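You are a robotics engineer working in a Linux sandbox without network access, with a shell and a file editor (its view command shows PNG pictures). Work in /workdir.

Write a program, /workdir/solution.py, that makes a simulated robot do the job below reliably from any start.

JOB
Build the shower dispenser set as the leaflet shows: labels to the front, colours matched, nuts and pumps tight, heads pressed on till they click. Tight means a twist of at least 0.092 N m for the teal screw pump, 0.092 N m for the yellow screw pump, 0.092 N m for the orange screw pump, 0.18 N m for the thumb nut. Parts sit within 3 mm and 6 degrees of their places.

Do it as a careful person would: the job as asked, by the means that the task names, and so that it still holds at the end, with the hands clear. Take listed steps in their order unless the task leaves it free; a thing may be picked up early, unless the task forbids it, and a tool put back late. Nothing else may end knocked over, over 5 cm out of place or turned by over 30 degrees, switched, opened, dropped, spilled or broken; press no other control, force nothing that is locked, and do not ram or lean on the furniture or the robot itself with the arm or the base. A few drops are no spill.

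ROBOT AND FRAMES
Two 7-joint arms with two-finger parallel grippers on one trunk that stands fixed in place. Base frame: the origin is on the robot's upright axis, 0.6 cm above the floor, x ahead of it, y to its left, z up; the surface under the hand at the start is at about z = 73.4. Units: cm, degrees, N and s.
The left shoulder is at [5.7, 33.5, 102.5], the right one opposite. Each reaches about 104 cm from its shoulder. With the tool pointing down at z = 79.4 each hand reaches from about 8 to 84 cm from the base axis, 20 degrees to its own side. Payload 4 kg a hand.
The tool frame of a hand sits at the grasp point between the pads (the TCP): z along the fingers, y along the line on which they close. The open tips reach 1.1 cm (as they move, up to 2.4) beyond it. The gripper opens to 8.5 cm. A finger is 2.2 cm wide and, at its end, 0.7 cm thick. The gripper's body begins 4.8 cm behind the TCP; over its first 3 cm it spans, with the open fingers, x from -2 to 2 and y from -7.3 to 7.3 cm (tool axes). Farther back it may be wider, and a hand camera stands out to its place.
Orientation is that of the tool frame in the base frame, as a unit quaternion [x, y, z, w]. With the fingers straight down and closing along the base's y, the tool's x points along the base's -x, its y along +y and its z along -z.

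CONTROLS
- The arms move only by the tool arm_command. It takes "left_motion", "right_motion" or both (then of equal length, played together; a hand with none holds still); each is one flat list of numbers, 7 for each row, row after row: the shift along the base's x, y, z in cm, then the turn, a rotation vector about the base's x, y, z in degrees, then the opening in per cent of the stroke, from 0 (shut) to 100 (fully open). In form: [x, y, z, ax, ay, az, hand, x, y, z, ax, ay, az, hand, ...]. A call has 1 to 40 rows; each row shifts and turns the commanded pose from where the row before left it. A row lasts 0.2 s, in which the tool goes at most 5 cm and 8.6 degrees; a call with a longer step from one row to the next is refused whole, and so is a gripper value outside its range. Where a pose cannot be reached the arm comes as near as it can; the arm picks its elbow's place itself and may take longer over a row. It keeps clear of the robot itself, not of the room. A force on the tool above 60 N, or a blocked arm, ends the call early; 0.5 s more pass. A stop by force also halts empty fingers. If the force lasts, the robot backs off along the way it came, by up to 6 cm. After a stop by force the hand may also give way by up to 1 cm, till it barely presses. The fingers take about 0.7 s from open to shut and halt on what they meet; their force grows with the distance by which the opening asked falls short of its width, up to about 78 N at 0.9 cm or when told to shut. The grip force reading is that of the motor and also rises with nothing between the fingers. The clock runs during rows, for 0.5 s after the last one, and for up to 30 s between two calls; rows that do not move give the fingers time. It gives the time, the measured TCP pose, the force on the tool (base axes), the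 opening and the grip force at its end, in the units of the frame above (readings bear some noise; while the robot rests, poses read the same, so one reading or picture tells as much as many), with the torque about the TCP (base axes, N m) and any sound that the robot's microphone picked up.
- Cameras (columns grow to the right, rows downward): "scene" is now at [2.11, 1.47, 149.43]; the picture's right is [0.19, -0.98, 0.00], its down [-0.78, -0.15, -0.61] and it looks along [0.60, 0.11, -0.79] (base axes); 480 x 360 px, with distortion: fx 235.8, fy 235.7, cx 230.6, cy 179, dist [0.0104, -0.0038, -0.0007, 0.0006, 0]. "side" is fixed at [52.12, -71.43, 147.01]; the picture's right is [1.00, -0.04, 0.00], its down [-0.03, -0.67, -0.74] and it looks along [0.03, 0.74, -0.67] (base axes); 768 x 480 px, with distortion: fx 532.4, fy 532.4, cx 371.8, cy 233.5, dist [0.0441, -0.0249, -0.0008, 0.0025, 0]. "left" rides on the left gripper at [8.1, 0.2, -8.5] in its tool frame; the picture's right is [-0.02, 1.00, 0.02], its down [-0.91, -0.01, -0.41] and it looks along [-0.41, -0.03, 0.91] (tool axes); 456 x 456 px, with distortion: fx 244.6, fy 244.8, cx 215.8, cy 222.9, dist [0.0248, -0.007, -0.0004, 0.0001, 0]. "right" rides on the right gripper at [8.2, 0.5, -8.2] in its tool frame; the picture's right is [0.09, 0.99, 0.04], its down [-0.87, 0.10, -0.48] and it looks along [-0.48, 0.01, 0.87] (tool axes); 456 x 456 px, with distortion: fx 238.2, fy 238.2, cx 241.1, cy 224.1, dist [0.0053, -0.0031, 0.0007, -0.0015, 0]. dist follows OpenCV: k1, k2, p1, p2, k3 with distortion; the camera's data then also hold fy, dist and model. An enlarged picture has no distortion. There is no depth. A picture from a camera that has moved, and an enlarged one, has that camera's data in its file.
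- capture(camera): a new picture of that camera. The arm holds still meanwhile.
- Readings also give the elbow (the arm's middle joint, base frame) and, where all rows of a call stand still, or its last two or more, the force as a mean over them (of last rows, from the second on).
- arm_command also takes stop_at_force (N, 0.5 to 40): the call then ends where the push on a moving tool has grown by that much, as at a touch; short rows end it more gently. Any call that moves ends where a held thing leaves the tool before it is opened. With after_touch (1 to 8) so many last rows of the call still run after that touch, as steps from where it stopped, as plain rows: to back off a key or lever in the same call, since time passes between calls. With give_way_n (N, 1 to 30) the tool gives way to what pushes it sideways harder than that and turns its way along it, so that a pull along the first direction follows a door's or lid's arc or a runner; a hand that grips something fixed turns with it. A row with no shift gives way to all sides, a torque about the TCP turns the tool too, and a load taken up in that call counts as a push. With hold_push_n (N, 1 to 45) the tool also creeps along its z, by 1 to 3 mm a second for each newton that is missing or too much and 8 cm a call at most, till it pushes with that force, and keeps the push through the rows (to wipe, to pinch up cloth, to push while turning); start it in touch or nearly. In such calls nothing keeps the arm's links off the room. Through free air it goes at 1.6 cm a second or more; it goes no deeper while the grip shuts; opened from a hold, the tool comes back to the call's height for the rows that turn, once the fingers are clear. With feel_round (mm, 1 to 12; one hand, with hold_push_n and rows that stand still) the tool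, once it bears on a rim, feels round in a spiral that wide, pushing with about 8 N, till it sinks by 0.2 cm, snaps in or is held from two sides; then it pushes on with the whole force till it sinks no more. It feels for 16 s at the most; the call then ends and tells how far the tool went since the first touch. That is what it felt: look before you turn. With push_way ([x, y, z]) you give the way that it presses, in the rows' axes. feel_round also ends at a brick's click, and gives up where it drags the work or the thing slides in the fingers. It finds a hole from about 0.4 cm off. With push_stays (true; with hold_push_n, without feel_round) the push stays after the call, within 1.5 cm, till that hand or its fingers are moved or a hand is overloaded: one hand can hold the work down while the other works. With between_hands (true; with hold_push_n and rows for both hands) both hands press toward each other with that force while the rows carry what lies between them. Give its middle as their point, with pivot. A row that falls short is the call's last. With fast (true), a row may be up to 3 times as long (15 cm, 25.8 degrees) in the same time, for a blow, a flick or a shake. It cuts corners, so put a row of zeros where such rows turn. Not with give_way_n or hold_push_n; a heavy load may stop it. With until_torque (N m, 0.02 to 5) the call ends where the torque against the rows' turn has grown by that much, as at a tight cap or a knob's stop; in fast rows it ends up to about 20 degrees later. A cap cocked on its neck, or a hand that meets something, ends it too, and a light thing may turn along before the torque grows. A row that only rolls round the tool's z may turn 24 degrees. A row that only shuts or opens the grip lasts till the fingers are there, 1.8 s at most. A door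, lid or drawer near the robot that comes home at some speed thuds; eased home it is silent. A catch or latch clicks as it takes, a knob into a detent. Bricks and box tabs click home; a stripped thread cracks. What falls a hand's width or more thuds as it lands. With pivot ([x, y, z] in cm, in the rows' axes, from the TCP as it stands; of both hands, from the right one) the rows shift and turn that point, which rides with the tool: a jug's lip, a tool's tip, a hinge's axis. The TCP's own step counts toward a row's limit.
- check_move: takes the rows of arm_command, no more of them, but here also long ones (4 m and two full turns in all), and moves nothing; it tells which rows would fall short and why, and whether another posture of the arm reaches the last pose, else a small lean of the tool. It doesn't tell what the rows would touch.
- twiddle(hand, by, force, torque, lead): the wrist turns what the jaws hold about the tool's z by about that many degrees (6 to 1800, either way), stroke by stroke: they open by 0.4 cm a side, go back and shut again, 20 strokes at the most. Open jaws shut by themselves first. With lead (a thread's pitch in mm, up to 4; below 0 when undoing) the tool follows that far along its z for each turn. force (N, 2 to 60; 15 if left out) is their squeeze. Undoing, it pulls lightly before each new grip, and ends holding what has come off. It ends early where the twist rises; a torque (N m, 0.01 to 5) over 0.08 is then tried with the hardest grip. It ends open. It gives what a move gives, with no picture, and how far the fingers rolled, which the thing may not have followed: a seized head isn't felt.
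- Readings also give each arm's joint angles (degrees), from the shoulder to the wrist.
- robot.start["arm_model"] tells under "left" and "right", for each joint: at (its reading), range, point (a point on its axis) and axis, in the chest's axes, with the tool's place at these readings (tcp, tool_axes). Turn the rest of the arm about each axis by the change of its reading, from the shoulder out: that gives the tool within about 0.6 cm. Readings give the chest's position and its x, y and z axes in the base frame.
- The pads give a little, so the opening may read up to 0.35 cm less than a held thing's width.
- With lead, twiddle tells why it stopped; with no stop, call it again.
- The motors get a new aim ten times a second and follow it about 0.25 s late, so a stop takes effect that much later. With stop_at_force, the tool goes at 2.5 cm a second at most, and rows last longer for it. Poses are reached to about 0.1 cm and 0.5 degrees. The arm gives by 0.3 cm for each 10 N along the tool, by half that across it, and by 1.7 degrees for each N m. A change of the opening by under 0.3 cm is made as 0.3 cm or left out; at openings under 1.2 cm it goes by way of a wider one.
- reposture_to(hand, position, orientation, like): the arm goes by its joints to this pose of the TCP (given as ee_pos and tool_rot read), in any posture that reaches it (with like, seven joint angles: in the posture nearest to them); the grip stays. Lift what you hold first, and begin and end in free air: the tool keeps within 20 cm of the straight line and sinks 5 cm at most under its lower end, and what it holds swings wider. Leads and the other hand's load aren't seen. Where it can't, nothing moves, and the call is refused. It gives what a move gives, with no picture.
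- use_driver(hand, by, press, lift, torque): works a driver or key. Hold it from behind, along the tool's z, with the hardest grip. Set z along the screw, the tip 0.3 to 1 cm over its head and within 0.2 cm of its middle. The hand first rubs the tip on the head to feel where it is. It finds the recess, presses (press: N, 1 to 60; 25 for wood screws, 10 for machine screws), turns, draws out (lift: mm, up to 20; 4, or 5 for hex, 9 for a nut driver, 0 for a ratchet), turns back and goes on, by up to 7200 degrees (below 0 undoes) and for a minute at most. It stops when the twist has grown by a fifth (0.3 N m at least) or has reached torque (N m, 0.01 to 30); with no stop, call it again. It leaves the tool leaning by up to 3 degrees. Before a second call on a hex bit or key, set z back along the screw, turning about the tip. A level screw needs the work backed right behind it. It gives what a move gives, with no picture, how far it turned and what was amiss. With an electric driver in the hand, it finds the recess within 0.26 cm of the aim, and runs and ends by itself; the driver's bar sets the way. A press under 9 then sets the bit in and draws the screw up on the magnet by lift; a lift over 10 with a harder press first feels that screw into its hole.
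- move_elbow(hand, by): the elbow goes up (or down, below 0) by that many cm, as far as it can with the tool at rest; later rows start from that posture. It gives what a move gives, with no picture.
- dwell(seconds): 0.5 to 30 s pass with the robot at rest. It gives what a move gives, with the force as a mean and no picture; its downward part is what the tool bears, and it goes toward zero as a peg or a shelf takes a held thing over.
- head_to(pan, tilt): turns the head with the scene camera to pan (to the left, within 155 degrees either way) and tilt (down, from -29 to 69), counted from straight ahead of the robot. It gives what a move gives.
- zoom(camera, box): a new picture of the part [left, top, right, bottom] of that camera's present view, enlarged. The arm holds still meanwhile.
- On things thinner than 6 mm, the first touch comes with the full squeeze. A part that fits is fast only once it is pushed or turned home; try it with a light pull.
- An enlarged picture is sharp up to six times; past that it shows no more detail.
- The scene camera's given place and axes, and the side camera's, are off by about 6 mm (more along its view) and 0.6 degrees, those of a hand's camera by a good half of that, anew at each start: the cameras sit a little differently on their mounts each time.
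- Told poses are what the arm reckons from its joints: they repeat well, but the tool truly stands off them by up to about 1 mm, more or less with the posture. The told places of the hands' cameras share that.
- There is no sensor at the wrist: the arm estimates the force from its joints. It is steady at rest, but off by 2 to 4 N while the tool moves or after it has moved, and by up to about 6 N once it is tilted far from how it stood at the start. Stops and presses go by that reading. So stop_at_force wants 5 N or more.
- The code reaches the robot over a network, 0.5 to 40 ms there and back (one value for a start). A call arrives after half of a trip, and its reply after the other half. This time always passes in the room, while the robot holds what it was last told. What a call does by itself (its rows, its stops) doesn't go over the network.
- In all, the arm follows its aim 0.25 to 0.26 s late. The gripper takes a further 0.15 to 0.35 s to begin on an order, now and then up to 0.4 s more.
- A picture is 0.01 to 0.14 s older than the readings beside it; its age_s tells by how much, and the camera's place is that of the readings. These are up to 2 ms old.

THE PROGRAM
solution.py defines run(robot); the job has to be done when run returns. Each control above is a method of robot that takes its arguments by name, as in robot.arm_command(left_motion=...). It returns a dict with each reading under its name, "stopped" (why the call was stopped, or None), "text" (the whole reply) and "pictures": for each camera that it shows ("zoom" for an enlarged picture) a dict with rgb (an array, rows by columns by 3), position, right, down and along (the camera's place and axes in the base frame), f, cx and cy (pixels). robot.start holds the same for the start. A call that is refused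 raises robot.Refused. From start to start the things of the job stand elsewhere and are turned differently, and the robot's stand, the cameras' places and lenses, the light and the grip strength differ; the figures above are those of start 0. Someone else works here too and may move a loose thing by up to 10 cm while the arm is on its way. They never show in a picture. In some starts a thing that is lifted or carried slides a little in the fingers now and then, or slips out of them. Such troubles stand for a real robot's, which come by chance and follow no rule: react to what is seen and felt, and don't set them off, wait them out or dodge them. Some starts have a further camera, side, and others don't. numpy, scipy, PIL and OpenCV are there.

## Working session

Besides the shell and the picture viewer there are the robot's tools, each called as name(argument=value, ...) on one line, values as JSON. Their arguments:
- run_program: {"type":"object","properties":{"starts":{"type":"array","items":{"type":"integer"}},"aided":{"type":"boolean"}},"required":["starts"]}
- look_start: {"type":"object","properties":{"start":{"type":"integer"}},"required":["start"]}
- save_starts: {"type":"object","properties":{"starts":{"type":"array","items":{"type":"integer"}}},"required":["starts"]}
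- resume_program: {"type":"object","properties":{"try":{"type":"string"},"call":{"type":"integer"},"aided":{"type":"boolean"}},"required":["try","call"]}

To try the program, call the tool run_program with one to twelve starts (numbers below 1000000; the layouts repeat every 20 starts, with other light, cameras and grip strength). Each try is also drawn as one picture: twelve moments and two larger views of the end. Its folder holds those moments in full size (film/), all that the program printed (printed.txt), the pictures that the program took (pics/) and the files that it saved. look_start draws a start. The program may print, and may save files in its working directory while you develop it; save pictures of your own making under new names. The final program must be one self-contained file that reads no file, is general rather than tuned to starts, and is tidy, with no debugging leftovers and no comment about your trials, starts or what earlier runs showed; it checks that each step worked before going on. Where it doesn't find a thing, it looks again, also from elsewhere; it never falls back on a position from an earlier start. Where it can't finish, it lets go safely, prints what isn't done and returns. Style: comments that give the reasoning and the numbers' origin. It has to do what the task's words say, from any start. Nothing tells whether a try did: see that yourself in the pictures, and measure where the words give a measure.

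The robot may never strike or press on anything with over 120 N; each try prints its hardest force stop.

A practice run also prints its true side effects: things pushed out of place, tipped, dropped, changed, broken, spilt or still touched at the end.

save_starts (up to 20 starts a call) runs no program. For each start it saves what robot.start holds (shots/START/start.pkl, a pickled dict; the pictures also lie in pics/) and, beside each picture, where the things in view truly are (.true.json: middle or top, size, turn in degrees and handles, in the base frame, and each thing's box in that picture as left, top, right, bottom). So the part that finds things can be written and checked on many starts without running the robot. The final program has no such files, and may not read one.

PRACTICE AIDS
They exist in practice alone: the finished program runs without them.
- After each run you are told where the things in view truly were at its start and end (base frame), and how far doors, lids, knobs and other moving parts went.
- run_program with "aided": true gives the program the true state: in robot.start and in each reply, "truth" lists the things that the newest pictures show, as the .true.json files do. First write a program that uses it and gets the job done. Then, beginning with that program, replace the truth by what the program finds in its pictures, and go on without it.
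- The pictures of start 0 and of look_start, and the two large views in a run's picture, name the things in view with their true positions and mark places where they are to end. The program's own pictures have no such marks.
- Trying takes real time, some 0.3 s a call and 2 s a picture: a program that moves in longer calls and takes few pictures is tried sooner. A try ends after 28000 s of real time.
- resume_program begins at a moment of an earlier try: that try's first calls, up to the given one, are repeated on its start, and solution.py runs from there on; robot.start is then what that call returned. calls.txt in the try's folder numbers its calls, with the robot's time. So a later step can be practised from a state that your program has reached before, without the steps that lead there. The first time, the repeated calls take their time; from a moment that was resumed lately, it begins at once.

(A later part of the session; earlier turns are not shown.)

```bash
cd /workdir && cat src/e_find.py src/g_look.py
```

```text
# ---------------------------------------------------------------- finding things

TABLE_RGB = np.array([0.76, 0.72, 0.61])
# Lowest and highest hue, saturation and value, once the picture is scaled to give the table that colour.
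PAINTS = {
    "teal": ((140, 0.24, 0.2), (215, 2, 2)),
    "yellow": ((44, 0.36, 0.35), (85, 2, 2)),
    "orange": ((5, 0.47, 0.4), (42, 2, 2)),
    "brass": ((25, 0.4, 0.25), (60, 2, 2)),
    "wood": ((28, 0.29, 0.45), (56, 0.57, 2)),
    "purple": ((235, 0.15, 0.1), (335, 2, 2)),
    "black": ((-99, -1, 0.08), (999, 0.3, 0.46)),
    "grey": ((-99, -1, 0.5), (999, 0.17, 2)),
    "white": ((-99, -1, 0.68), (999, 0.15, 2)),
}
PAINT_BLEND = np.array([12, 0.06, 0.12])    # the widths over which a paint fades out at those limits


class Paints(dict):
    """For each paint, a map of how much each pixel looks like it (0 to 1).

    Every camera has its own colour cast, so colours are judged against that of the bare table.
    """

    def __init__(self, rgb, table_rgb):
        super().__init__()
        scaled = (rgb * TABLE_RGB / np.maximum(table_rgb, 1)).astype(np.float32)
        self.hsv = cv2.cvtColor(cv2.GaussianBlur(scaled, (0, 0), 1.0), cv2.COLOR_RGB2HSV)

    def __missing__(self, paint):
        low, high = PAINTS[paint]
        inside = np.minimum(self.hsv - low, high - self.hsv) / PAINT_BLEND
        self[paint] = np.clip(inside + 0.5, 0, 1).prod(2).astype(np.float32)
        return self[paint]


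def median_colour(views, points):
    return np.median(np.vstack([sample(view.rgb, view.project(points))[view.shows(points)] for view in views]), 0)


def painted(view, paint, points):
    """How much the view shows the paint at each of these points; 0 where it doesn't show the point."""
    return sample(view.paints[paint], view.project(points)) * view.shows(points)


def rated(body, views, doubt, paint):
    """The body fitted to the views, and a score: the share of its edges found, less if it lacks its paint or is mostly hidden."""
    body, share = align(body, views, doubt, paint=paint)
    seen, whole = np.sum([(body.trace(view)[3], body.shape.outline(body.local(view.pose.p))[2]) for view in views], (0, 2))
    colour = max(painted(view, paint, body(body.shape.core)).mean() for view in views)
    return body, share * np.sqrt(colour) * min(1, 1.6 * seen / max(whole, 1))


def likeliest(guesses, count, period):
    """The best few of these pairs of score and pose, none of them close to a better one."""
    poses = []
    for score, pose in sorted(guesses, key=lambda guess: -guess[0]):
        if len(poses) == count or score < 0.3:
            break
        if all(norm(pose.p - other.p) > 3 or angle_between(pose, other, period) > 25 for other in poses):
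            poses.append(pose)
    return poses


def level_guesses(body, span, paint, views, feet):
    """Scores and poses of the body, turned by up to `span` and set on these places, wherever its paint shows.

    `feet` gives the places for a spacing.
    """
    radius = norm((body.corners - body.middle)[:, :2]).max()
    step = np.clip(radius / 10, 0.4, 2.0)
    spots = feet(step) + (body.middle[2] - body.foot) * UP
    nearby = [cv2.dilate(view.paints[paint], np.ones((9, 9), np.uint8), iterations=1 + int(2 * step)) for view in views]
    spots = spots[np.any([sample(near, view.project(spots)) > 0.5 for near, view in zip(nearby, views)], 0)]
    shown = np.array([view.shows(spots) for view in views])
    tiles = np.round(spots[:, :2] / 20) @ [1, 1000]      # within 20 cm a thing looks much the same
    for tile, yaw in itertools.product(np.unique(tiles[shown.any(0)]), np.arange(0, span or 1, np.degrees(1.5 * step / radius))):
        chosen = (tiles == tile) & shown.any(0)
        places = spots[chosen]
        pose = body.pose.turned(yaw * UP, body.middle).moved(places.mean(0) - body.middle)
        changes = np.pad(places - places.mean(0), ((0, 0), (0, 4)))
        scores = np.average([match(body.at(pose), view.behind([]), changes, pose.p, 0.6 * step, paint, most=80)
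                             for view in views], 0, shown[:, chosen])
        for k in np.argsort(-scores)[:40]:
            yield scores[k], pose.moved(changes[k, :3])


def painted_spots(paint, views, cells, free):
    """The middle of the largest lump of these free cells that the views agree to have this paint, if there is one."""
    shown = sum(view.shows(cells) for view in views)
    coloured = sum(painted(view, paint, cells) > 0.4 for view in views)
    lumps, count = ndimage.label((coloured == shown) & (shown > 1) & free)
    return [cells[lumps == 1 + np.bincount(lumps.ravel())[1:].argmax()].mean(0)] if count else []


def tumbled_guesses(body, lies, paint, views, middle):
    """Scores and poses of the body about this middle: in its usual lies, and turned any way."""
    turns = [turn(yaw * UP) @ turn(lie) for lie in ((0, 0, 0), *lies) for yaw in range(0, 360, 12)]
    changes = np.random.default_rng(0).uniform(-1, 1, (80, 7)) * [1.2, 1.2, 2, 0, 0, 0, 0]
    blur = 0.08 * norm(body.corners - body.middle).max()
    for R in [*turns, *Rotation.random(400, 0).as_matrix()]:
        guess = body.at(Pose(middle - body.at(Pose(R=R)).middle, R))
        scores = np.mean([match(guess, view.behind([]), changes, middle, blur, paint, most=60) for view in views], 0)
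        yield scores.max(), guess.pose.moved(changes[scores.argmax(), :3])


# ---------------------------------------------------------------- looking about

COLOURS = ("teal", "yellow", "orange")
AREA = ((20, 105), (-55, 80))       # in x and y: all of the table ahead that an arm can come near


def sliding(kind, pose, shift, degrees):
    """The doubt about a thing at rest: it can only have slid and turned, though the bar may lie askew on its rest."""
    askew = kind is BAR
    return [shift, shift, 0.3 * askew, 3 * askew, 3 * askew, degrees * bool(kind.period or upset(pose)), 0]


def oddness(kind, pose):
    """What to take off the score of a fit in this pose. A flat part looks much the same either way up, but seldom flips."""
    if kind.lies is FLIPS:
        return 0.1 * upset(pose)
    return float(kind in (FLASK, PUMP) and upset(pose) == 2)


def plainest(kind, pose):
    """Of the poses in which the thing looks the same, the one that is nearest to one of its lies."""
    if kind in (NUT, BAR) and pose.tilt > 90:
        pose = pose @ Pose(R=turn((180, 0, 0)))
    spins = [pose @ upright((0, 0, 0), spin) for spin in range(0, 360 if upset(pose) == 1 else 1, kind.period or 1)]
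    return max(spins, key=lambda spun: spun.R[2, 1])


def best_of(rated_bodies):
    return max(rated_bodies, key=lambda pair: pair[1], default=(None, 0.0))


class Lookout:
    """Moves the cameras about and keeps the bench up to date."""

    def __init__(self, robot):
        self.link = Link(robot)
        self.arms = [Arm(self.link, side) for side in ("left", "right")]

        def coloured(name, kind):
            return [Thing(f"{colour} {name}", kind, colour) for colour in COLOURS]

        # Big things come first: what they explain in a picture can't be mistaken for a small thing.
        things = [Thing("leaflet", LEAFLET, "white"), Thing("carton", CARTON, "purple"), *coloured("flask", FLASK),
                  Thing("rack", RACK, "wood"), *coloured("pump", PUMP), Thing("bamboo grid", GRID, "wood"),
                  Thing("drip dish", DISH, "white"), Thing("lock bar", BAR, "grey"), *coloured("head", HEAD),
                  Thing("first thumb nut", NUT, "brass"), Thing("second thumb nut", NUT, "brass")]
        self.things = {thing.name: thing for thing in things}
        self.bench = Bench(self.arms, things)
        self.doubtful = set()       # things that need a close look before they are touched
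        self.order = None           # the colours from left to right
        self.pad_views = {}

    def cruise(self, arm, pose):
        if arm.load is None and arm.wound_up:
            arm.unwind(self.bench.table + 37)       # it may sink by 5 cm, and the leaflet is 28 cm high
        arm.move(*self.bench.route(arm, pose), step=ROW_CM if arm.load is None else 2.0)

    def park(self, arm):
        if norm(arm.pose.p - arm.rest.p) > 2:
            self.cruise(arm, arm.rest)

    def travel(self, arm, pose):
        for other in self.arms:
            if other is not arm:
                self.park(other)
        self.cruise(arm, pose)

    def calibrate(self, arm):
        """Find where the hand's camera really sits, from how it sees the finger pads. Returns whether that worked."""
        width = arm.width
        views = [arm.photo(arm.pose(lattice((-1.7, 1.7), side * (width / 2 + np.array([-0.7, 1.3])),
                                            tip_reach(width) + np.array([-4.3, 0.5])))).from_tool() for side in (-1, 1)]
        pads, share = align(Body(pads_shape(width), Pose()), views, [0.8] * 6 + [0])
        if share > 0.65:
            self.pad_views[arm] = views
            arm.correct_camera(pads.pose.inv(), views)
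        return share > 0.65

    def get_ready(self):
        for arm in self.arms:
            arm.grip(STROKE)
            # The pads are dark: they stand out best over the table, but something dark may lie behind them.
            for pose in (arm.pose, arm.rest, tool_pose((45, 40 * arm.sign, 104), 90 * arm.sign)):
                if norm(pose.p - arm.pose.p) > 1:
                    self.travel(arm, pose)
                if self.calibrate(arm):
                    break
            else:
                raise Setback(f"the {arm.side} camera does not see its fingers")
        self.survey()

    def view_of(self, arm, body, points=None):
        """A picture of the hand's camera, with all that may hide the body in it."""
        view = arm.photo(points)
        view.screens = [*self.bench.bodies(body), Body(hand_shape(view.width), view.tool)]
        if arm.load is not None and body is not arm.load:
            view.screens.append(arm.load.at(view.tool @ arm.load.pose))
        return view

    def tell_colours(self, views):
        x, y, width, depth = cv2.boundingRect(self.bench.top)
        spots = lattice(range(x, x + width), range(y, y + depth), [self.bench.table])
        spots = spots[self.bench.inside_top(spots) > -3]
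        if sum(view.shows(spots).sum() for view in views) < 20:
            spots = views[0].on_level(lattice(*[range(8, min(views[0].rgb.shape[:2]), 16)] * 2, [0])[:, :2], self.bench.table)
        table_rgb = median_colour(views, spots)
        for view in views:
            view.paints = Paints(view.rgb, table_rgb)

    def viewpoints(self, point, offsets, arms=None):
        """Pairs of an arm and a clear tool pose from which its camera sees the point, so many cm off to the side."""
        for offset, arm, yaw in itertools.product(offsets, arms or self.arms, range(0, 360, 20)):
            pose = tool_pose(point + (arm.mount.p[0] - offset) * heading(yaw), yaw).at_height(self.bench.table + HEADROOM + 2.6)
            if arm.can_reach(pose) and self.bench.clearance([pose], STROKE)[0] > 3:
                yield arm, pose

    def go_round(self, point, offsets, side, arms=None, body=None):
        """Take a hand's camera to three viewpoints far apart, one of them near `side`; yields the arm at each.

        If a body is given, nothing else is to hide it from there.
        """
        options = list(self.viewpoints(point, offsets, arms)) or list(self.viewpoints(point, (22, 28), arms))
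        if not options:
            raise Setback("neither arm can come near enough to look")
        if body is not None:
            seen = [self.bench.in_sight(body(body.shape.core), pose(arm.mount.p), body).mean() for arm, pose in options]
            options = [option for option, share in zip(options, seen) if share >= 0.8 * max(seen)]
        arm = max(self.arms, key=lambda arm: sum(other is arm for other, _ in options))
        poses = [pose for other, pose in options if other is arm]
        eyes = np.array([pose(arm.mount.p) for pose in poses])
        chosen = [np.argmin(norm(eyes - side))]
        for _ in range(2):
            chosen.append(np.argmax(np.min([norm(eyes - eyes[k]) for k in chosen], 0)))
        for k in sorted(chosen, key=lambda k: arm.roll(poses[k]), reverse=bool(arm.roll_now > 180)):
            self.travel(arm, poses[k])
            if arm.opening < STROKE:
                arm.grip(STROKE)
            yield arm

    def overview(self):
        """The whole table from the head, put together from six enlarged pictures."""
        for arm in self.arms:
            self.park(arm)
        self.link.call("head_to", pan=10, tilt=52)
        size = np.array(self.link.robot.start["pictures"]["scene"]["rgb"].shape[1::-1]) - 1.0
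        pictures = [enlarge(self.link, "scene", size * (x, y), 0.17 * size) for y in (0.335, 0.665) for x in (0.171, 0.5, 0.829)]
        view = mosaic([View(picture, told_pose(picture)) for picture in pictures])
        view.paints = Paints(view.rgb, median_colour([view], lattice(range(45, 80, 2), range(-25, 50, 2), [self.bench.table])))
        return view

    def locate(self, thing, body, span, views, doubt, area=AREA, perch=0.0):
        """Fits of the body, with their scores, at the few places where it is likeliest to be."""
        feet = functools.partial(self.bench.feet, area, perch, but=thing.body)
        guesses = likeliest(level_guesses(body, span, thing.paint, views, feet), 5, thing.kind.period)
        return [rated(body.at(pose), views, doubt, thing.paint) for pose in guesses]

    def locate_lying(self, thing, views, fallen, area=AREA):
        """The same for a loose thing, either as it is laid out or in all the ways in which it may have fallen."""
        kind, fits = thing.kind, []
        size = 1.0 if kind is CARTON else self.bench.stand.size
        for lie in ((0, 0, 0),) * (kind is not PUMP or not fallen) + kind.lies * fallen:
            body = Body(kind.shape, Pose(R=turn(lie)), size)
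            fits += self.locate(thing, body, 360 if upset(body.pose) == 1 else kind.period, views, sliding(kind, body.pose, 1.3, 12),
                                area, None if fallen and kind is not CARTON else size * kind.perch)
        return [(body, score - oddness(kind, body.pose)) for body, score in fits]

    def measure_stand(self):
        """Fit the stand from close by with both hands' cameras, and those to it. Returns the views.

        That also gives the table's height and the size of the whole set.
        """
        stand = self.bench.stand
        by_arm = {arm: [self.view_of(arm, stand, stand.around(1.5)) for offsets in ((17, 12), (2, 6))
                        for _ in self.go_round(stand.pose.p, offsets, stand([0, -20, 30]), [arm])]
                  for arm in self.arms if any(self.viewpoints(stand.pose.p, [6], [arm]))}
        views = sum(by_arm.values(), [])
        stand, share = align(stand, views, [1.8, 1.8, 1.3, 0, 0, 4, 0.06]) if views else (stand, 0)
        if share < 0.3:
            raise Setback("the stand is not where the head's camera saw it")
        self.bench.stand, corrections = adjust_cameras(stand, [(self.pad_views[arm], by_arm[arm]) for arm in by_arm])
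        self.bench.table = self.bench.stand.pose.p[2]
        for arm, correction in zip(by_arm, corrections):
            arm.correct_camera(correction, self.pad_views[arm] + by_arm[arm])
        return views

    def refit_stand(self, views):
        stand, share = align(self.bench.stand, views, [1.8, 1.8, 0, 0, 0, 10, 0])
        if share < 0.3:
            raise Setback("the stand has moved")
        self.bench.stand = stand

    def survey(self):
        """Find the stand and every loose thing, or see that they are still where they were."""
        bench, leaflet, view = self.bench, self.things["leaflet"], self.overview()
        first = self.order is None
        if first:
            # The leaflet's board faces the robot and rises at 59 degrees. Nothing else stands as high as the hands travel.
            board = Body(LEAFLET.shape, upright(bench.table * UP, -150) @ Pose(R=turn((59, 0, 0))), 1.07)
            leaflet.body, _ = best_of(self.locate(leaflet, board, 120, [view], [3, 3, 0, 0, 0, 8, 0.09]))
            bench.stand = Body(STAND.shape, Pose(bench.table * UP), 1.02)
        doubt = [1.5, 1.5, 0, 0, 0, 8, 0.08]
        stand, score = best_of([*self.locate(Thing("stand", STAND, "black"), bench.stand, 360, [view], doubt),
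                                rated(bench.stand, [view], doubt, "black")])
        if score < 0.2 or leaflet.body is None:
            raise Setback("the stand or the leaflet is not in sight")
        if first:
            bench.stand = stand
            close_views = self.measure_stand()
        else:
            bench.stand = bench.stand.at(stand.pose)
            self.refit_stand([self.view_of(arm, bench.stand, bench.stand.around(1.5))
                              for arm in self.go_round(stand.pose.p, (17, 10, 2), np.zeros(3))])
        # The stand is now known well enough to correct the place of the head's camera by it.
        seen, _ = align(bench.stand, [view], [2.5, 2.5, 1.5, 0, 0, 2, 0])
        view.pose = bench.stand.pose @ seen.pose.inv() @ view.pose
        leaflet.body, _ = align(leaflet.body.put_on(bench.table), [view], [3, 3, 0, 0, 0, 3, 0.04])
        self.take_stock(view, [thing for thing in bench.things if thing is not leaflet], first)
        if first:
            feet = [body.corners[:, :2] for body in bench.bodies(self.things["carton"].body) if body is not leaflet.body]
            bench.top = cv2.convexHull(np.vstack(feet).astype(np.float32))
            self.read_order(view.behind(bench.bodies(leaflet.body)), close_views)

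    def take_stock(self, view, things, first):
        """Keep the things that the view shows where they were, and search it for the others."""
        for thing in things:
            if thing.body is not None:
                body, score = rated(thing.body, [view.behind(self.bench.bodies(thing.body))],
                                    sliding(thing.kind, thing.body.pose, 0.7, 4), thing.paint)
                thing.body = body if score > 0.4 else None
        for thing in things:
            if thing.body is None:
                views, least = [view.behind(self.bench.bodies())], 0.2 if thing in self.doubtful else 0.3
                body, score = best_of(self.locate_lying(thing, views, False))
                if not first or score < 0.5 or thing.kind is CARTON:
                    self.doubtful.add(thing)
                    body, score = best_of([(body, score + 0.05), *self.locate_lying(thing, views, True)])
                thing.body = body if score > least else None

    def read_order(self, overview, stand_views):
        """The colours' order, from the leaflet's view from above, its fourth step, and the strips on the pockets."""
        self.tell_colours(stand_views)
        printed = [[(6.15 + 3.35 * k, 5.8, 0), (13.2 + 1.47 * k, 21.9 - 0.3 * k, 0)] for k in range(3)]
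        strips = [self.bench.stand(lattice(x + np.linspace(-2, 2, 9), [ROW_Y - 2.65], [2.9])) for x in (-PITCH, 0, PITCH)]

        def evidence(k, colour):
            return (painted(overview, colour, self.things["leaflet"].body(printed[k])).sum()
                    + max(painted(view.behind([self.bench.stand]), colour, strips[k]).mean() for view in stand_views))

        self.order = max(itertools.permutations(COLOURS), key=lambda order: sum(map(evidence, range(3), order)))

    def recognise(self, part, views, region, seat):
        """The part's body as it lies in these views of a region, in whatever way and on whatever thing, and its score."""
        bench, kind = self.bench, part.kind
        for thing in bench.things:      # the fingers may have to pass close by these
            if thing is not part and thing.body is not None and thing.body.distance(region.mean(0)[None])[0] < 8:
                body, score = rated(thing.body, [view.behind([screen for screen in view.screens if screen is not thing.body])
                                                 for view in views], sliding(thing.kind, thing.body.pose, 0.8, 3), thing.paint)
                if score > 0.2:
                    thing.body.pose = body.pose
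        area, seated = list(zip(region.min(0)[:2], region.max(0)[:2])), Body(kind.shape, seat, bench.stand.size)
        fits = self.locate_lying(part, views, True, area) + (self.locate_lying(part, views, False, area) if kind.perch else [])
        axes = [*(np.arange(low, high, 0.5) for low, high in area), bench.table + np.arange(0.5, 16, 0.5)]
        cells = np.stack(np.meshgrid(*axes), -1)
        free = bench.room(cells.reshape(-1, 3), part.body).reshape(cells.shape[:3]) > 0.6
        middles = painted_spots(part.paint, views, cells, free)
        if fits and all(norm(best_of(fits)[0].middle - middle) > 1 for middle in middles):
            middles.append(best_of(fits)[0].middle)
        loose = [rated(seated.at(pose), views, [1, 1, 1, 15, 15, 15, 0], part.paint) for middle in middles
                 for pose in likeliest(tumbled_guesses(seated, kind.lies, part.paint, views, middle), 5, kind.period)]
        loose += [rated(body, views, [0.3, 0.3, 0.5, 20, 20, 20, 0], part.paint)
                  for body, _ in (best_of(fits), best_of(loose)) if body is not None]
        if all(low < at < high for at, (low, high) in zip(seat.p, area)):
            loose.append(rated(seated, views, [0.4, 0.4, 1, 6, 6, 6, 0], part.paint))
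        # A free fit always finds a few more edges than one that has to lie flat.
        fits += [(body, score - 0.06 - oddness(kind, body.pose)) for body, score in loose]

        def rests(body):
            gap = min(body.foot - bench.table, (bench.room(body(body.shape.samples[:, :3]), part.body) - abs(body.shape.samples[:, 9])).min())
            # The models of the rack and of the seats have no holes; the bar's rest has no model.
            return (gap > -0.7 or kind is PUMP or norm(body.pose.p - seat.p) < 2) and gap < 0.5 + kind.perch

        return best_of(fit for fit in fits if rests(fit[0]))

    def inspect(self, part, region, seat, least):
        """Look at a region from three sides. Returns the part's body as it lies there, or None if it scores too low."""
        place = np.r_[region.mean(0)[:2], self.bench.table]
        if not any(self.viewpoints(place, [22])):
            return None
        views = [self.view_of(arm, part.body, region) for arm in self.go_round(place, (16, 11, 6), np.zeros(3), body=part.body)]
        self.tell_colours(views)
        body, score = self.recognise(part, views, region, seat)
        return body.at(plainest(part.kind, body.pose)).put_on(max(body.foot, self.bench.table)) if score > least else None

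    def find(self, part, last_seen, seat):
        """Make sure how the part lies: look where it is believed to be, where it was last, and then all over the table."""
        x, y, width, depth = cv2.boundingRect(self.bench.top)
        spots = lattice(range(x + 6, x + width + 6, 22), range(y, y + depth + 11, 22), [self.bench.table])
        last_seen = np.r_[last_seen[:2], self.bench.table]
        for spot in (None, last_seen, *spots[np.argsort(norm(spots - last_seen))]):
            if spot is not None:
                part.body = self.inspect(part, spot + lattice((-13, 13), (-13, 13), [0]), seat, 0.2)
            if part.body is not None:
                part.body = self.inspect(part, part.body.around(3), seat, 0.33)
            if part.body is not None:
                self.doubtful.discard(part)
                return
        raise Setback("it is nowhere to be seen")

    def faces_shown(self, flask, eye, shows):
        """For the front of a flask and the faces on from it: points on a label's upper half, and how well they show."""
        for k in range(4):
            face = flask.at(flask.pose @ upright((0, 0, 0), 90 * k))
            points = face(lattice(np.linspace(-1.1, 1.1, 5), [-2.21], np.linspace(5.6, 7.2, 5)))
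            facing = face.pose.R[:, 1] @ unit(points.mean(0) - eye)
            points = points[shows(points)] if facing > 0.22 else []     # the gloss hides the colour at flatter angles
            yield points, facing * (len(points) >= 10)

    def label_votes(self, part, view):
        """For each face of a flask: above 0 if the view shows the white label on it, below 0 if the flask's colour."""
        self.tell_colours([view])
        return np.array([facing and facing * (1 - 2 * painted(view, part.paint, points).mean())
                         for points, facing in self.faces_shown(part.body, view.pose.p, view.shows)])

    def read_label(self, part):
        """Look round a flask till its label's face is known, and make that its front. Returns whether that worked."""
        votes, options = np.zeros(4), list(self.viewpoints(part.body.pose.p, (12, 19, 26)))

        def gain(option):
            arm, pose = option
            eye = pose(arm.mount.p)
            faces = self.faces_shown(part.body, eye, lambda points: self.bench.in_sight(points, eye, part.body))
            return np.minimum([facing for _, facing in faces], 0.4) @ (votes > -0.15) * (1 - norm(pose.p - arm.pose.p) / 600)

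        for _ in range(4):
            if not options or gain(best := max(options, key=gain)) == 0:
                break
            options.remove(best)
            arm, pose = best
            self.travel(arm, pose)
            arm.grip(STROKE)
            votes += self.label_votes(part, self.look(arm, part, 1.5, 10))
            if votes.max() > 0.15 or (np.sort(votes)[2] < -0.15 and votes.max() >= 0):
                part.body = part.body.at(part.body.pose @ upright((0, 0, 0), 90 * votes.argmax()))
                return True
        return False

    def look(self, arm, part, shift, degrees):
        """See that the part is about where it was, and where exactly."""
        region = part.body.around(shift)
        if part.kind is PUMP and not upset(part.body.pose):
            region[:, 2] = np.maximum(region[:, 2], part.body.pose.p[2])      # its tube is out of sight
        view = self.view_of(arm, part.body, region)
        body, share = align(part.body, [view], sliding(part.kind, part.body.pose, shift, degrees))
        part.body = body if share > 0.38 else None
        if part.body is None:
            raise Setback("it is no longer where it was")
        return view
```

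```bash
cd /workdir && cat src/h_job.py; cat dev/x1.py dev/x4.py dev/x3.py
```

```text
# ---------------------------------------------------------------- the job

class Job(Lookout):
    def __init__(self, robot):
        super().__init__(robot)
        self.last_seen = np.array([50.0, 0, 0])

    def pick(self, part, grasp):
        bench, arm = self.bench, grasp.arm
        hold = part.body.pose.inv() @ grasp.tool
        self.travel(arm, bench.cruising(arm, grasp.tool))
        if arm.opening < STROKE:
            arm.grip(STROKE)
        self.look(arm, part, 2.0, 12)
        tool = part.body.pose @ hold
        over = part.body.corners[:, 2].max() + 0.4 - lowest_tip(tool, grasp.width)
        arm.move(arm.drawn_in(tool.raised(over + 0.5)))
        self.look(arm, part, 0.5, 3)
        tool = bench.off_floor(part.body.pose @ hold, grasp.width, part.body)
        arm.grip(grasp.width + FINGER_ROOM)
        arm.settle(arm.drawn_in(tool.raised(over)), 0.1)
        # The force reading drifts while the arm moves, so a first stop may be a false one.
        if not (arm.feel_to(tool, 0.5) or arm.feel_to(tool, 0.2)):
            if arm.pose.p[2] - tool.p[2] > 0.35:
                raise Setback("a finger met something on the way down")
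            tool = tool.at_height(arm.pose.p[2] + 0.1)
        arm.settle(tool, 0.06)
        arm.grip(0)
        if abs(arm.width - grasp.width) > min(0.3, 0.7 * grasp.width):
            raise Setback("the fingers did not close on it squarely")
        arm.load, arm.source, part.body = part.body.at(arm.pose.inv() @ part.body.pose), part.body.pose, None
        if not arm.feel_to(arm.pose.raised(part.kind.lift), 0.5, 15):
            self.let_go(arm, part)
            raise Setback("it did not come up")

    def see_load(self, arm, kind):
        """See how the part sits in the fingers now. Returns whether it was seen."""
        load, spin = arm.load, 2 * bool(kind.period)
        view = self.view_of(arm, load, arm.pose(load.around(0.8))).from_tool()
        still, share = align(load, [view], [0.2, 0.2, 0.05, 1, 2, spin, 0], [0, 0, 1.5])
        # Between the pads it can slide two ways and pitch. One picture tells that less exactly, so it has to be evident.
        slid, slid_share = best_of(align(still, [view], [far, 0.1, far, 1, 16 * far, spin, 0], [0, 0, 1.5]) for far in (0.5, 1.3))
        if max(share, slid_share) > 0.3:
            arm.load = slid if slid_share > share + 0.08 else still
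        return max(share, slid_share) > 0.3

    def see_stand(self, arm, kind, seat):
        """See exactly where the stand is from the hand that is about to put something into it.

        The parts in it have some play; an enlarged view of the seat makes the one that matters count the most.
        """
        stand, radius = self.bench.stand, abs(kind.shape.corners[:, 0]).max() + 1.5
        near_seat = stand(seat.p + lattice((-radius, radius), (-radius, radius), (-1.5, 1.5)))
        views = [self.view_of(arm, stand), self.view_of(arm, stand, near_seat)]
        still, share = align(stand, views, [0.3, 0.3, 0, 0, 0, 0, 0])
        moved, moved_share = align(stand, views, [2, 2, 0, 0, 0, 8, 0], stand(seat.p))
        if max(share, moved_share) < 0.3:
            raise Setback("the stand has moved")
        self.bench.stand = moved if moved_share > share + 0.06 else still

    def seat_pose(self, seat):
        stand = self.bench.stand
        return Pose(stand(seat.p), stand.pose.R @ seat.R)

    def let_go(self, arm, part, by=0.9):
        part.body, arm.load = arm.load.at(arm.pose @ arm.load.pose), None
        arm.grip(max(arm.width + by, 1.3))

    def withdraw(self, arm, body):
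        rise = body.corners[:, 2].max() + 1.2 - lowest_tip(arm.pose, arm.width)
        arm.feel_to(arm.drawn_in(arm.pose.raised(rise)), 0.5, 15)

    def set_down(self, arm, part, place):
        def aim():
            return self.bench.off_floor(place @ arm.load.pose.inv(), arm.width, arm.load.at(place))

        self.travel(arm, aim().raised(part.kind.lift + 1))
        self.see_load(arm, part.kind)
        arm.move(aim().raised(part.kind.lift - 0.5), step=1)
        arm.settle(aim().raised(part.kind.lift - 0.5))
        arm.feel_to(aim().raised(0.05), 0.15, 8)
        self.let_go(arm, part, 1.5)
        self.withdraw(arm, part.body)
        part.body = part.body.at(place)

    def fetch(self, part, seats):
        """Take up the part so that it can go into one of the seats, setting it down on the way if need be."""
        bench, kind = self.bench, part.kind
        for _ in range(6):
            level, goals = upset(part.body.pose) * (kind is not PUMP), [self.seat_pose(seat) for seat in seats]
            if level or (kind is FLASK and not self.read_label(part)):
                grasp = bench.plan_move(part, bench.free_places(part, max(level - 1, 0)), False)
            else:
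                grasp = bench.plan_move(part, goals, True)
            self.pick(part, grasp)
            if grasp.goal in goals:
                return grasp.arm, seats[goals.index(grasp.goal)]
            self.set_down(grasp.arm, part, grasp.goal)
        raise Setback("it does not come to lie so that it can be put in")

    def aim(self, arm, seat):
        """The tool pose that has the load in its seat."""
        return self.seat_pose(seat) @ arm.load.pose.inv()

    def insert(self, arm, part, seat):
        kind, above = part.kind, seat.raised(part.kind.entry + 0.4)
        self.travel(arm, self.aim(arm, above).raised(1.1))
        for _ in range(2):
            if not self.see_load(arm, kind):
                raise Setback("it has shifted too far in the fingers")
            self.see_stand(arm, kind, seat)
            arm.move(self.aim(arm, above), step=1)
            arm.settle(self.aim(arm, above))
            if self.press_on(arm, self.aim(arm, seat)) if kind is HEAD else self.lower(arm, kind, seat.raised(kind.drop)):
                self.let_go(arm, part, 0.5 if kind is GRID else 0.9)
                part.body, part.turned = part.body.at(self.seat_pose(seat)), 0.0
                return
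            arm.feel_to(arm.pose.at_height(self.aim(arm, above).p[2] + 1.1), 0.5, 20)
        raise Setback("it does not go in")

    def lower(self, arm, kind, seat):
        """Feel the part down into its seat; where it lands on a rim, try a little to each side. Returns whether it is in."""
        if kind is PUMP and arm.feel_to(self.aim(arm, seat).raised(1.8), 0.5):
            arm.settle(self.aim(arm, seat).raised(1.8))
        # The seats leave about 0.1 cm of play, and the aim is good to about as much.
        nudges = [np.zeros(3)] * 2 + [0.13 * heading(angle) for angle in (0, 180, 120, 300, 240, 60)]
        for k, nudge in enumerate(nudges):
            if k == 1:
                self.see_load(arm, kind)
            aim = self.aim(arm, seat).moved(nudge)
            if k > 1:
                arm.settle(aim.at_height(arm.pose.p[2] + 0.2))
            # A screw part is set right down on its thread.
            arm.feel_to(aim.raised(-0.3 if kind.lead else 0.03), 0.12, 9 if k else 6)
            if arm.pose.p[2] - aim.p[2] < 0.25:
                return True
        return False

    def press_on(self, arm, aim):
        """Press a head onto its stem. Returns whether it clicked."""
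        arm.feel_to(aim, 0.1, 5)
        start, sent, clicked = arm.pose.p, np.zeros(3), False
        # A push fit takes up to 36 N, and the reading may be 6 N off. The arm gives by about 0.7 cm for each 10 N.
        while not clicked and arm.reading("contact_force")[2] < 44 and sent[2] > -6:
            shift = np.r_[aim.p[:2] - arm.pose.p[:2], -0.4]
            reply = arm.send([np.r_[shift, 0, 0, 0] / 2] * 2)
            sent, clicked = sent + shift, "snap" in reply.get("heard", "")
            if reply["stopped"]:
                return clicked
        arm.send([np.r_[arm.pose.p - start - sent, 0, 0, 0] / 5] * 5)
        return clicked

    def screw(self, part, at_hand):
        """Turn the part home in strokes. Returns the arm that did it."""
        kind, home = part.kind, part.body.pose
        travel, needed = part.body.size * kind.drop, 360 * kind.drop / kind.lead
        grasp, stroke = self.bench.plan_screwing(part, at_hand)
        arm, leaning = grasp.arm, grasp.tool.tilt < 179

        def height(turned):
            return travel * max(0, 1 - turned / needed)

        start = grasp.tool.raised(height(part.turned))
        if arm is at_hand and not leaning and arm.pose.tilt > 177:
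            arm.move(start)
        else:
            if at_hand:
                self.withdraw(at_hand, part.body.at(home.raised(travel)))
            self.travel(arm, arm.drawn_in(start.at_height(part.body.corners[:, 2].max() + 3.7)))
            arm.grip(grasp.width + 1.2)
            if not (arm.feel_to(start) or arm.feel_to(start)):
                raise Setback("a finger met something on the way down")
        idle, twists = [], [0.0]
        # The thread may need up to a turn to catch, and the pads may slip on the way.
        for _ in range(int((max(needed - part.turned, 0) + 720) / stroke) + 5):
            arm.settle(grasp.tool.raised(height(part.turned)), 0.06, 2)
            idle.append(arm.twist)
            arm.grip(grasp.width - 0.35)
            axis = home.p if leaning else arm.pose.p
            went, brisk = 0.0, min(stroke, needed - 100 - part.turned)
            if brisk > 5:
                went = -arm.swivel(axis, -brisk, height(part.turned + brisk) - height(part.turned), until_torque=0.5)
            if part.turned + went < needed - 110 or went > stroke - 40:
                arm.grip(grasp.width + 0.8)
            else:
                more, twist = self.nip_up(arm, axis, stroke - went, grasp.width, np.mean(idle) + kind.tight + 0.3)
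                went += more
                twists.append(twist - np.mean(idle))
            part.turned += went
            if np.mean(twists[-2:]) > kind.tight + 0.09:
                return arm
            idle.append(arm.twist)
            arm.swivel(axis, went)
        raise Setback("it does not get tight")

    def nip_up(self, arm, axis, room, width, enough):
        """Turn on slowly till the twist reads `enough` or the pads slip, and let go. Returns the angle and the reading.

        The hand presses down meanwhile, or the stand would turn on the table. After each move the
        twist reads off by another 0.09 N m or so; hence the mean of three steps counts.
        """
        press = np.array([0, 0, -0.6, 0, 0, 0])     # about 9 N
        arm.send([press])
        went = -arm.swivel(axis, 15 - room, pace=10, until_torque=0.3)
        if arm.link.now["stopped"]:                 # a stop also takes the press off
            arm.send([press])
        arm.grip(0)
        twists = []
        while len(twists) < 8 and max(twists, default=-np.inf) < enough:
            went -= arm.swivel(axis, -2)
            twists.append(arm.twist)
        arm.grip(width + 0.8)
        arm.send([-press])
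        return went, max(np.mean(twists[k:k + 3]) for k in range(max(1, len(twists) - 2)))

    def sits(self, part, place, slack=0.0):
        """Whether the part is in its seat, within what the job allows, or no more than `slack` above it."""
        seat, pose = self.seat_pose(Pose(place)), part.body.pose
        off = pose.p - seat.p
        return norm(off[:2]) < 0.3 and -0.3 < off[2] < 0.28 + slack and angle_between(seat, pose, part.kind.period) < 6

    def check(self, arm, part, place):
        """Look at the part and the stand from two sides, or from three if in doubt."""
        bench, seat = self.bench, self.bench.stand.pose.inv() @ part.body.pose
        seat.p = np.array(place)
        arm.move(bench.cruising(arm, arm.pose))
        arm.grip(STROKE)
        options = [pose for _, pose in self.viewpoints(part.body.pose.p, (12, 7, 2), [arm])]
        front = bench.stand.pose.R[:, 1] * -0.4 * (part.kind is FLASK)
        wide, close = [], []
        for _ in range(3):
            wide.append(self.view_of(arm, bench.stand, bench.stand.around(0.5)))
            close.append(self.view_of(arm, part.body, part.body.around(1.0)))
            if len(close) > 1:
                self.refit_stand(wide)
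                part.body, share = align(part.body.at(self.seat_pose(seat)), close,
                                         [0.4, 0.4, 0.6, 3, 3, 4 * bool(part.kind.period), 0])
                if part.kind is FLASK:
                    votes = sum(self.label_votes(part, view) for view in close)
                    if votes[0] < -0.2 or votes[1:].max() > max(0.2, votes[0]):
                        raise Setback("its label is not at the front")
                if share > 0.35 and self.sits(part, place):
                    return
            if len(close) < 3 and options:
                def merit(pose):
                    eye = pose(arm.mount.p)
                    return (min(12, *(norm(eye - view.pose.p) for view in close)) + front @ eye
                            - abs(arm.roll(pose) - arm.roll_now) / 100)
                self.travel(arm, max(options, key=merit))
        raise Setback("it does not sit right")

    def install(self, part, place):
        kind, arm = part.kind, None
        if part.body is None or part in self.doubtful:
            self.find(part, self.last_seen, self.seat_pose(Pose(place)))
        self.last_seen = part.body.pose.p
        in_place = self.sits(part, place, kind.drop * bool(kind.lead))
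        if in_place and kind is FLASK:
            in_place = self.read_label(part) and abs(wrap(part.body.pose.yaw - self.bench.stand.pose.yaw)) < 45
        if in_place:
            part.body = part.body.at(self.seat_pose(Pose(place)))
        else:
            period = 360 if kind is FLASK else kind.period or 30
            arm, seat = self.fetch(part, [upright(place, yaw) for yaw in range(0, 360, period)])
            self.insert(arm, part, seat)
        self.last_seen = part.body.pose.p
        if kind.lead:
            arm = self.screw(part, arm)
        if arm:
            self.withdraw(arm, part.body)
        self.check(arm or next(self.go_round(part.body.pose.p, (7, 12), np.zeros(3))), part, place)
        stand = self.bench.stand
        self.bench.stand = Body(stand.shape.holding(kind.shape, np.array(place)), stand.pose, stand.size)
        self.bench.things.remove(part)

    def steps(self):
        """The parts and their places on the stand, in the leaflet's order."""
        row = list(zip(self.order, (-PITCH, 0, PITCH)))
        return [("drip dish", (0, DISH_Y, PLATE)), ("bamboo grid", (0, DISH_Y, PLATE + DISH_FLOOR)),
                *((f"{colour} flask", (x, ROW_Y, PLATE)) for colour, x in row),
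                ("lock bar", (0, ROW_Y, BAR_SEAT)),
                ("first thumb nut", (-POST_X, ROW_Y, BAR_SEAT + BAR_THICK)),
                ("second thumb nut", (POST_X, ROW_Y, BAR_SEAT + BAR_THICK)),
                *((f"{colour} pump", (x, ROW_Y, PUMP_SEAT)) for colour, x in row),
                *((f"{colour} head", (x, ROW_Y, HEAD_SEAT)) for colour, x in row)]

    def clear_hands(self, part):
        """Put back what is held, and lift the open fingers out of whatever they are at."""
        for arm in self.arms:
            if arm.load is not None:
                self.set_down(arm, part, arm.source)
            if arm.opening < min(arm.width + 0.3, STROKE):
                arm.grip(max(arm.width + 0.8, 1.3))
            if arm.pose.p[2] < self.bench.table + HEADROOM:
                arm.feel_to(arm.drawn_in(arm.pose.raised(3)), 0.5, 25)

    def persist(self, part, place, attempts=7):
        """Install the part; after a setback, take stock of the table and try again."""
        for attempt in range(attempts):
            try:
                if attempt:
                    self.clear_hands(part)
                    self.doubtful.add(part)
                    self.survey()
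                return self.install(part, place)
            except Setback as setback:
                print(f"{part.name}: {setback}")
                if isinstance(setback, Slip):
                    self.last_seen = setback.place
        raise Setback(f"the {part.name} could not be fitted")
def run(robot):
    quiet(); finish(Job(robot))
HIGH=False
def run(robot):
    quiet(); job=Job(robot); t0=time.time(); pickle.dump(dict(robot.start),open('start.pkl','wb'))
    rng=np.random.default_rng(int(abs(robot.start['left_ee_pos'][0]*100+robot.start['pictures']['scene']['f']*1000)))
    dropped=set(); ins=Job.insert; res=[]
    def insert(self,arm,part,seat):
        if part.name in dropped: return ins(self,arm,part,seat)
        dropped.add(part.name)
        end=self.aim(arm,seat.raised(part.kind.entry+1.5))
        for o in self.arms:
            if o is not arm: self.park(o)
        way=[self.bench.cruising(arm,arm.pose),self.bench.cruising(arm,end)] if HIGH else self.bench.route(arm,end)
        rows=arm.rows_through(way,2.0)+[np.zeros(6)]*3; k=int(rng.uniform(0.3 if HIGH else 0.05,1)*(len(rows)-4))
        if k>30: arm.send(rows[:k-5]); rows=rows[k-5:]; k=5
        op=min(100,(arm.width+1.5)/8.5*100)
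        self.link.call('arm_command',**{arm.side+'_motion':[float(x) for i,r in enumerate(rows[:k+3]) for x in (*r,op if i>=k else 0)]})
        print('DROP',part.name,arm.pose.p-[0,0,self.bench.table],'from end',norm((end.p-arm.pose.p)[:2]))
        arm.load=None; arm.opening=op*.085
        raise Slip('dropped',arm.pose.p)
    Job.insert=insert
    try:
        job.get_ready(); save(job,'ready'); bad=[]
        for name,place in job.steps():
            c=name.split()[0]
            if (c+' flask' in bad) or (c+' pump' in bad) or ('nut' in name and 'lock bar' in bad) or (name=='bamboo grid' and bad): continue
            n=len(_SB)
            try: job.persist(job.things[name],place,4)
            except Setback:
                bad.append(name); job.clear_hands(job.things[name])
            res+=[x for x in _SB[n:] if 'dropped' not in x]
        for a in job.arms: job.park(a)
        say('END bad',bad,res,'%.0fs'%(time.time()-t0))
    except Exception as e:
        print(traceback.format_exc()); say('FAILED',repr(e),_SB)
def run(robot):
    quiet()
    job=restore(robot,'/workdir/runs/021_start6/state_first_thumb_nut.pkl')
    cur=[None]
    c0=Link.call
    def c1(self,name,**a):
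        r=c0(self,name,**a)
        if name=='arm_command' and cur[0] is not None:
            side='left' if 'left_motion' in a else 'right'; m=np.array(a[side+'_motion']).reshape(-1,7)
            ts=[t for t in r.get('truth',[]) if ('nut' in t['name'] or 'screw' in t['name']) and norm(np.array(t['centre'][:2])-cur[0][:2])<1]
            st=[t for t in r.get('truth',[]) if 'stand' in t['name']]
            arm=job.arms[side=='right']
            print('%4d dz %.1f rz %6.1f op %3.0f| yaw %7.2f z %.2f'%(_CALLS[0],m[:,2].sum(),m[:,5].sum(),m[-1,6],yaw_and_lean(arm.pose)[0],arm.pose.p[2]),'F',r[side+'_contact_force'],'Mz',r[side+'_moment'][2],'w',r[side+'_grip_width'],r[side+'_gripper_force'],[(t['yaw'],t['foot_top_z'][0]) for t in ts],[t['yaw'] for t in st],'STOP' if r['stopped'] else '',r.get('heard',''))
        return r
    Link.call=c1
    s0=Job.screw
    def s1(self,part,at_hand):
        cur[0]=part.body.pose.p
        arm=s0(self,part,at_hand); w=part.body.size*part.kind.holds[0][2]
        for k in range(2):
            print('-- again'); arm.swivel(arm.pose.p,40)
            press=np.array([0,0,-0.6,0,0,0])
            arm.grip(0)
            if k==0: arm.send([press])
            for _ in range(6): arm.swivel(arm.pose.p,-2.5)
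            arm.send([np.zeros(6)]*3)
            if k==0: arm.send([-press])
            arm.send([np.zeros(6)]*3)
            arm.grip(w+0.8); arm.send([np.zeros(6)]*3)
        cur[0]=None
        return arm
    Job.screw=s1
    finish(job,'teal pump')
```

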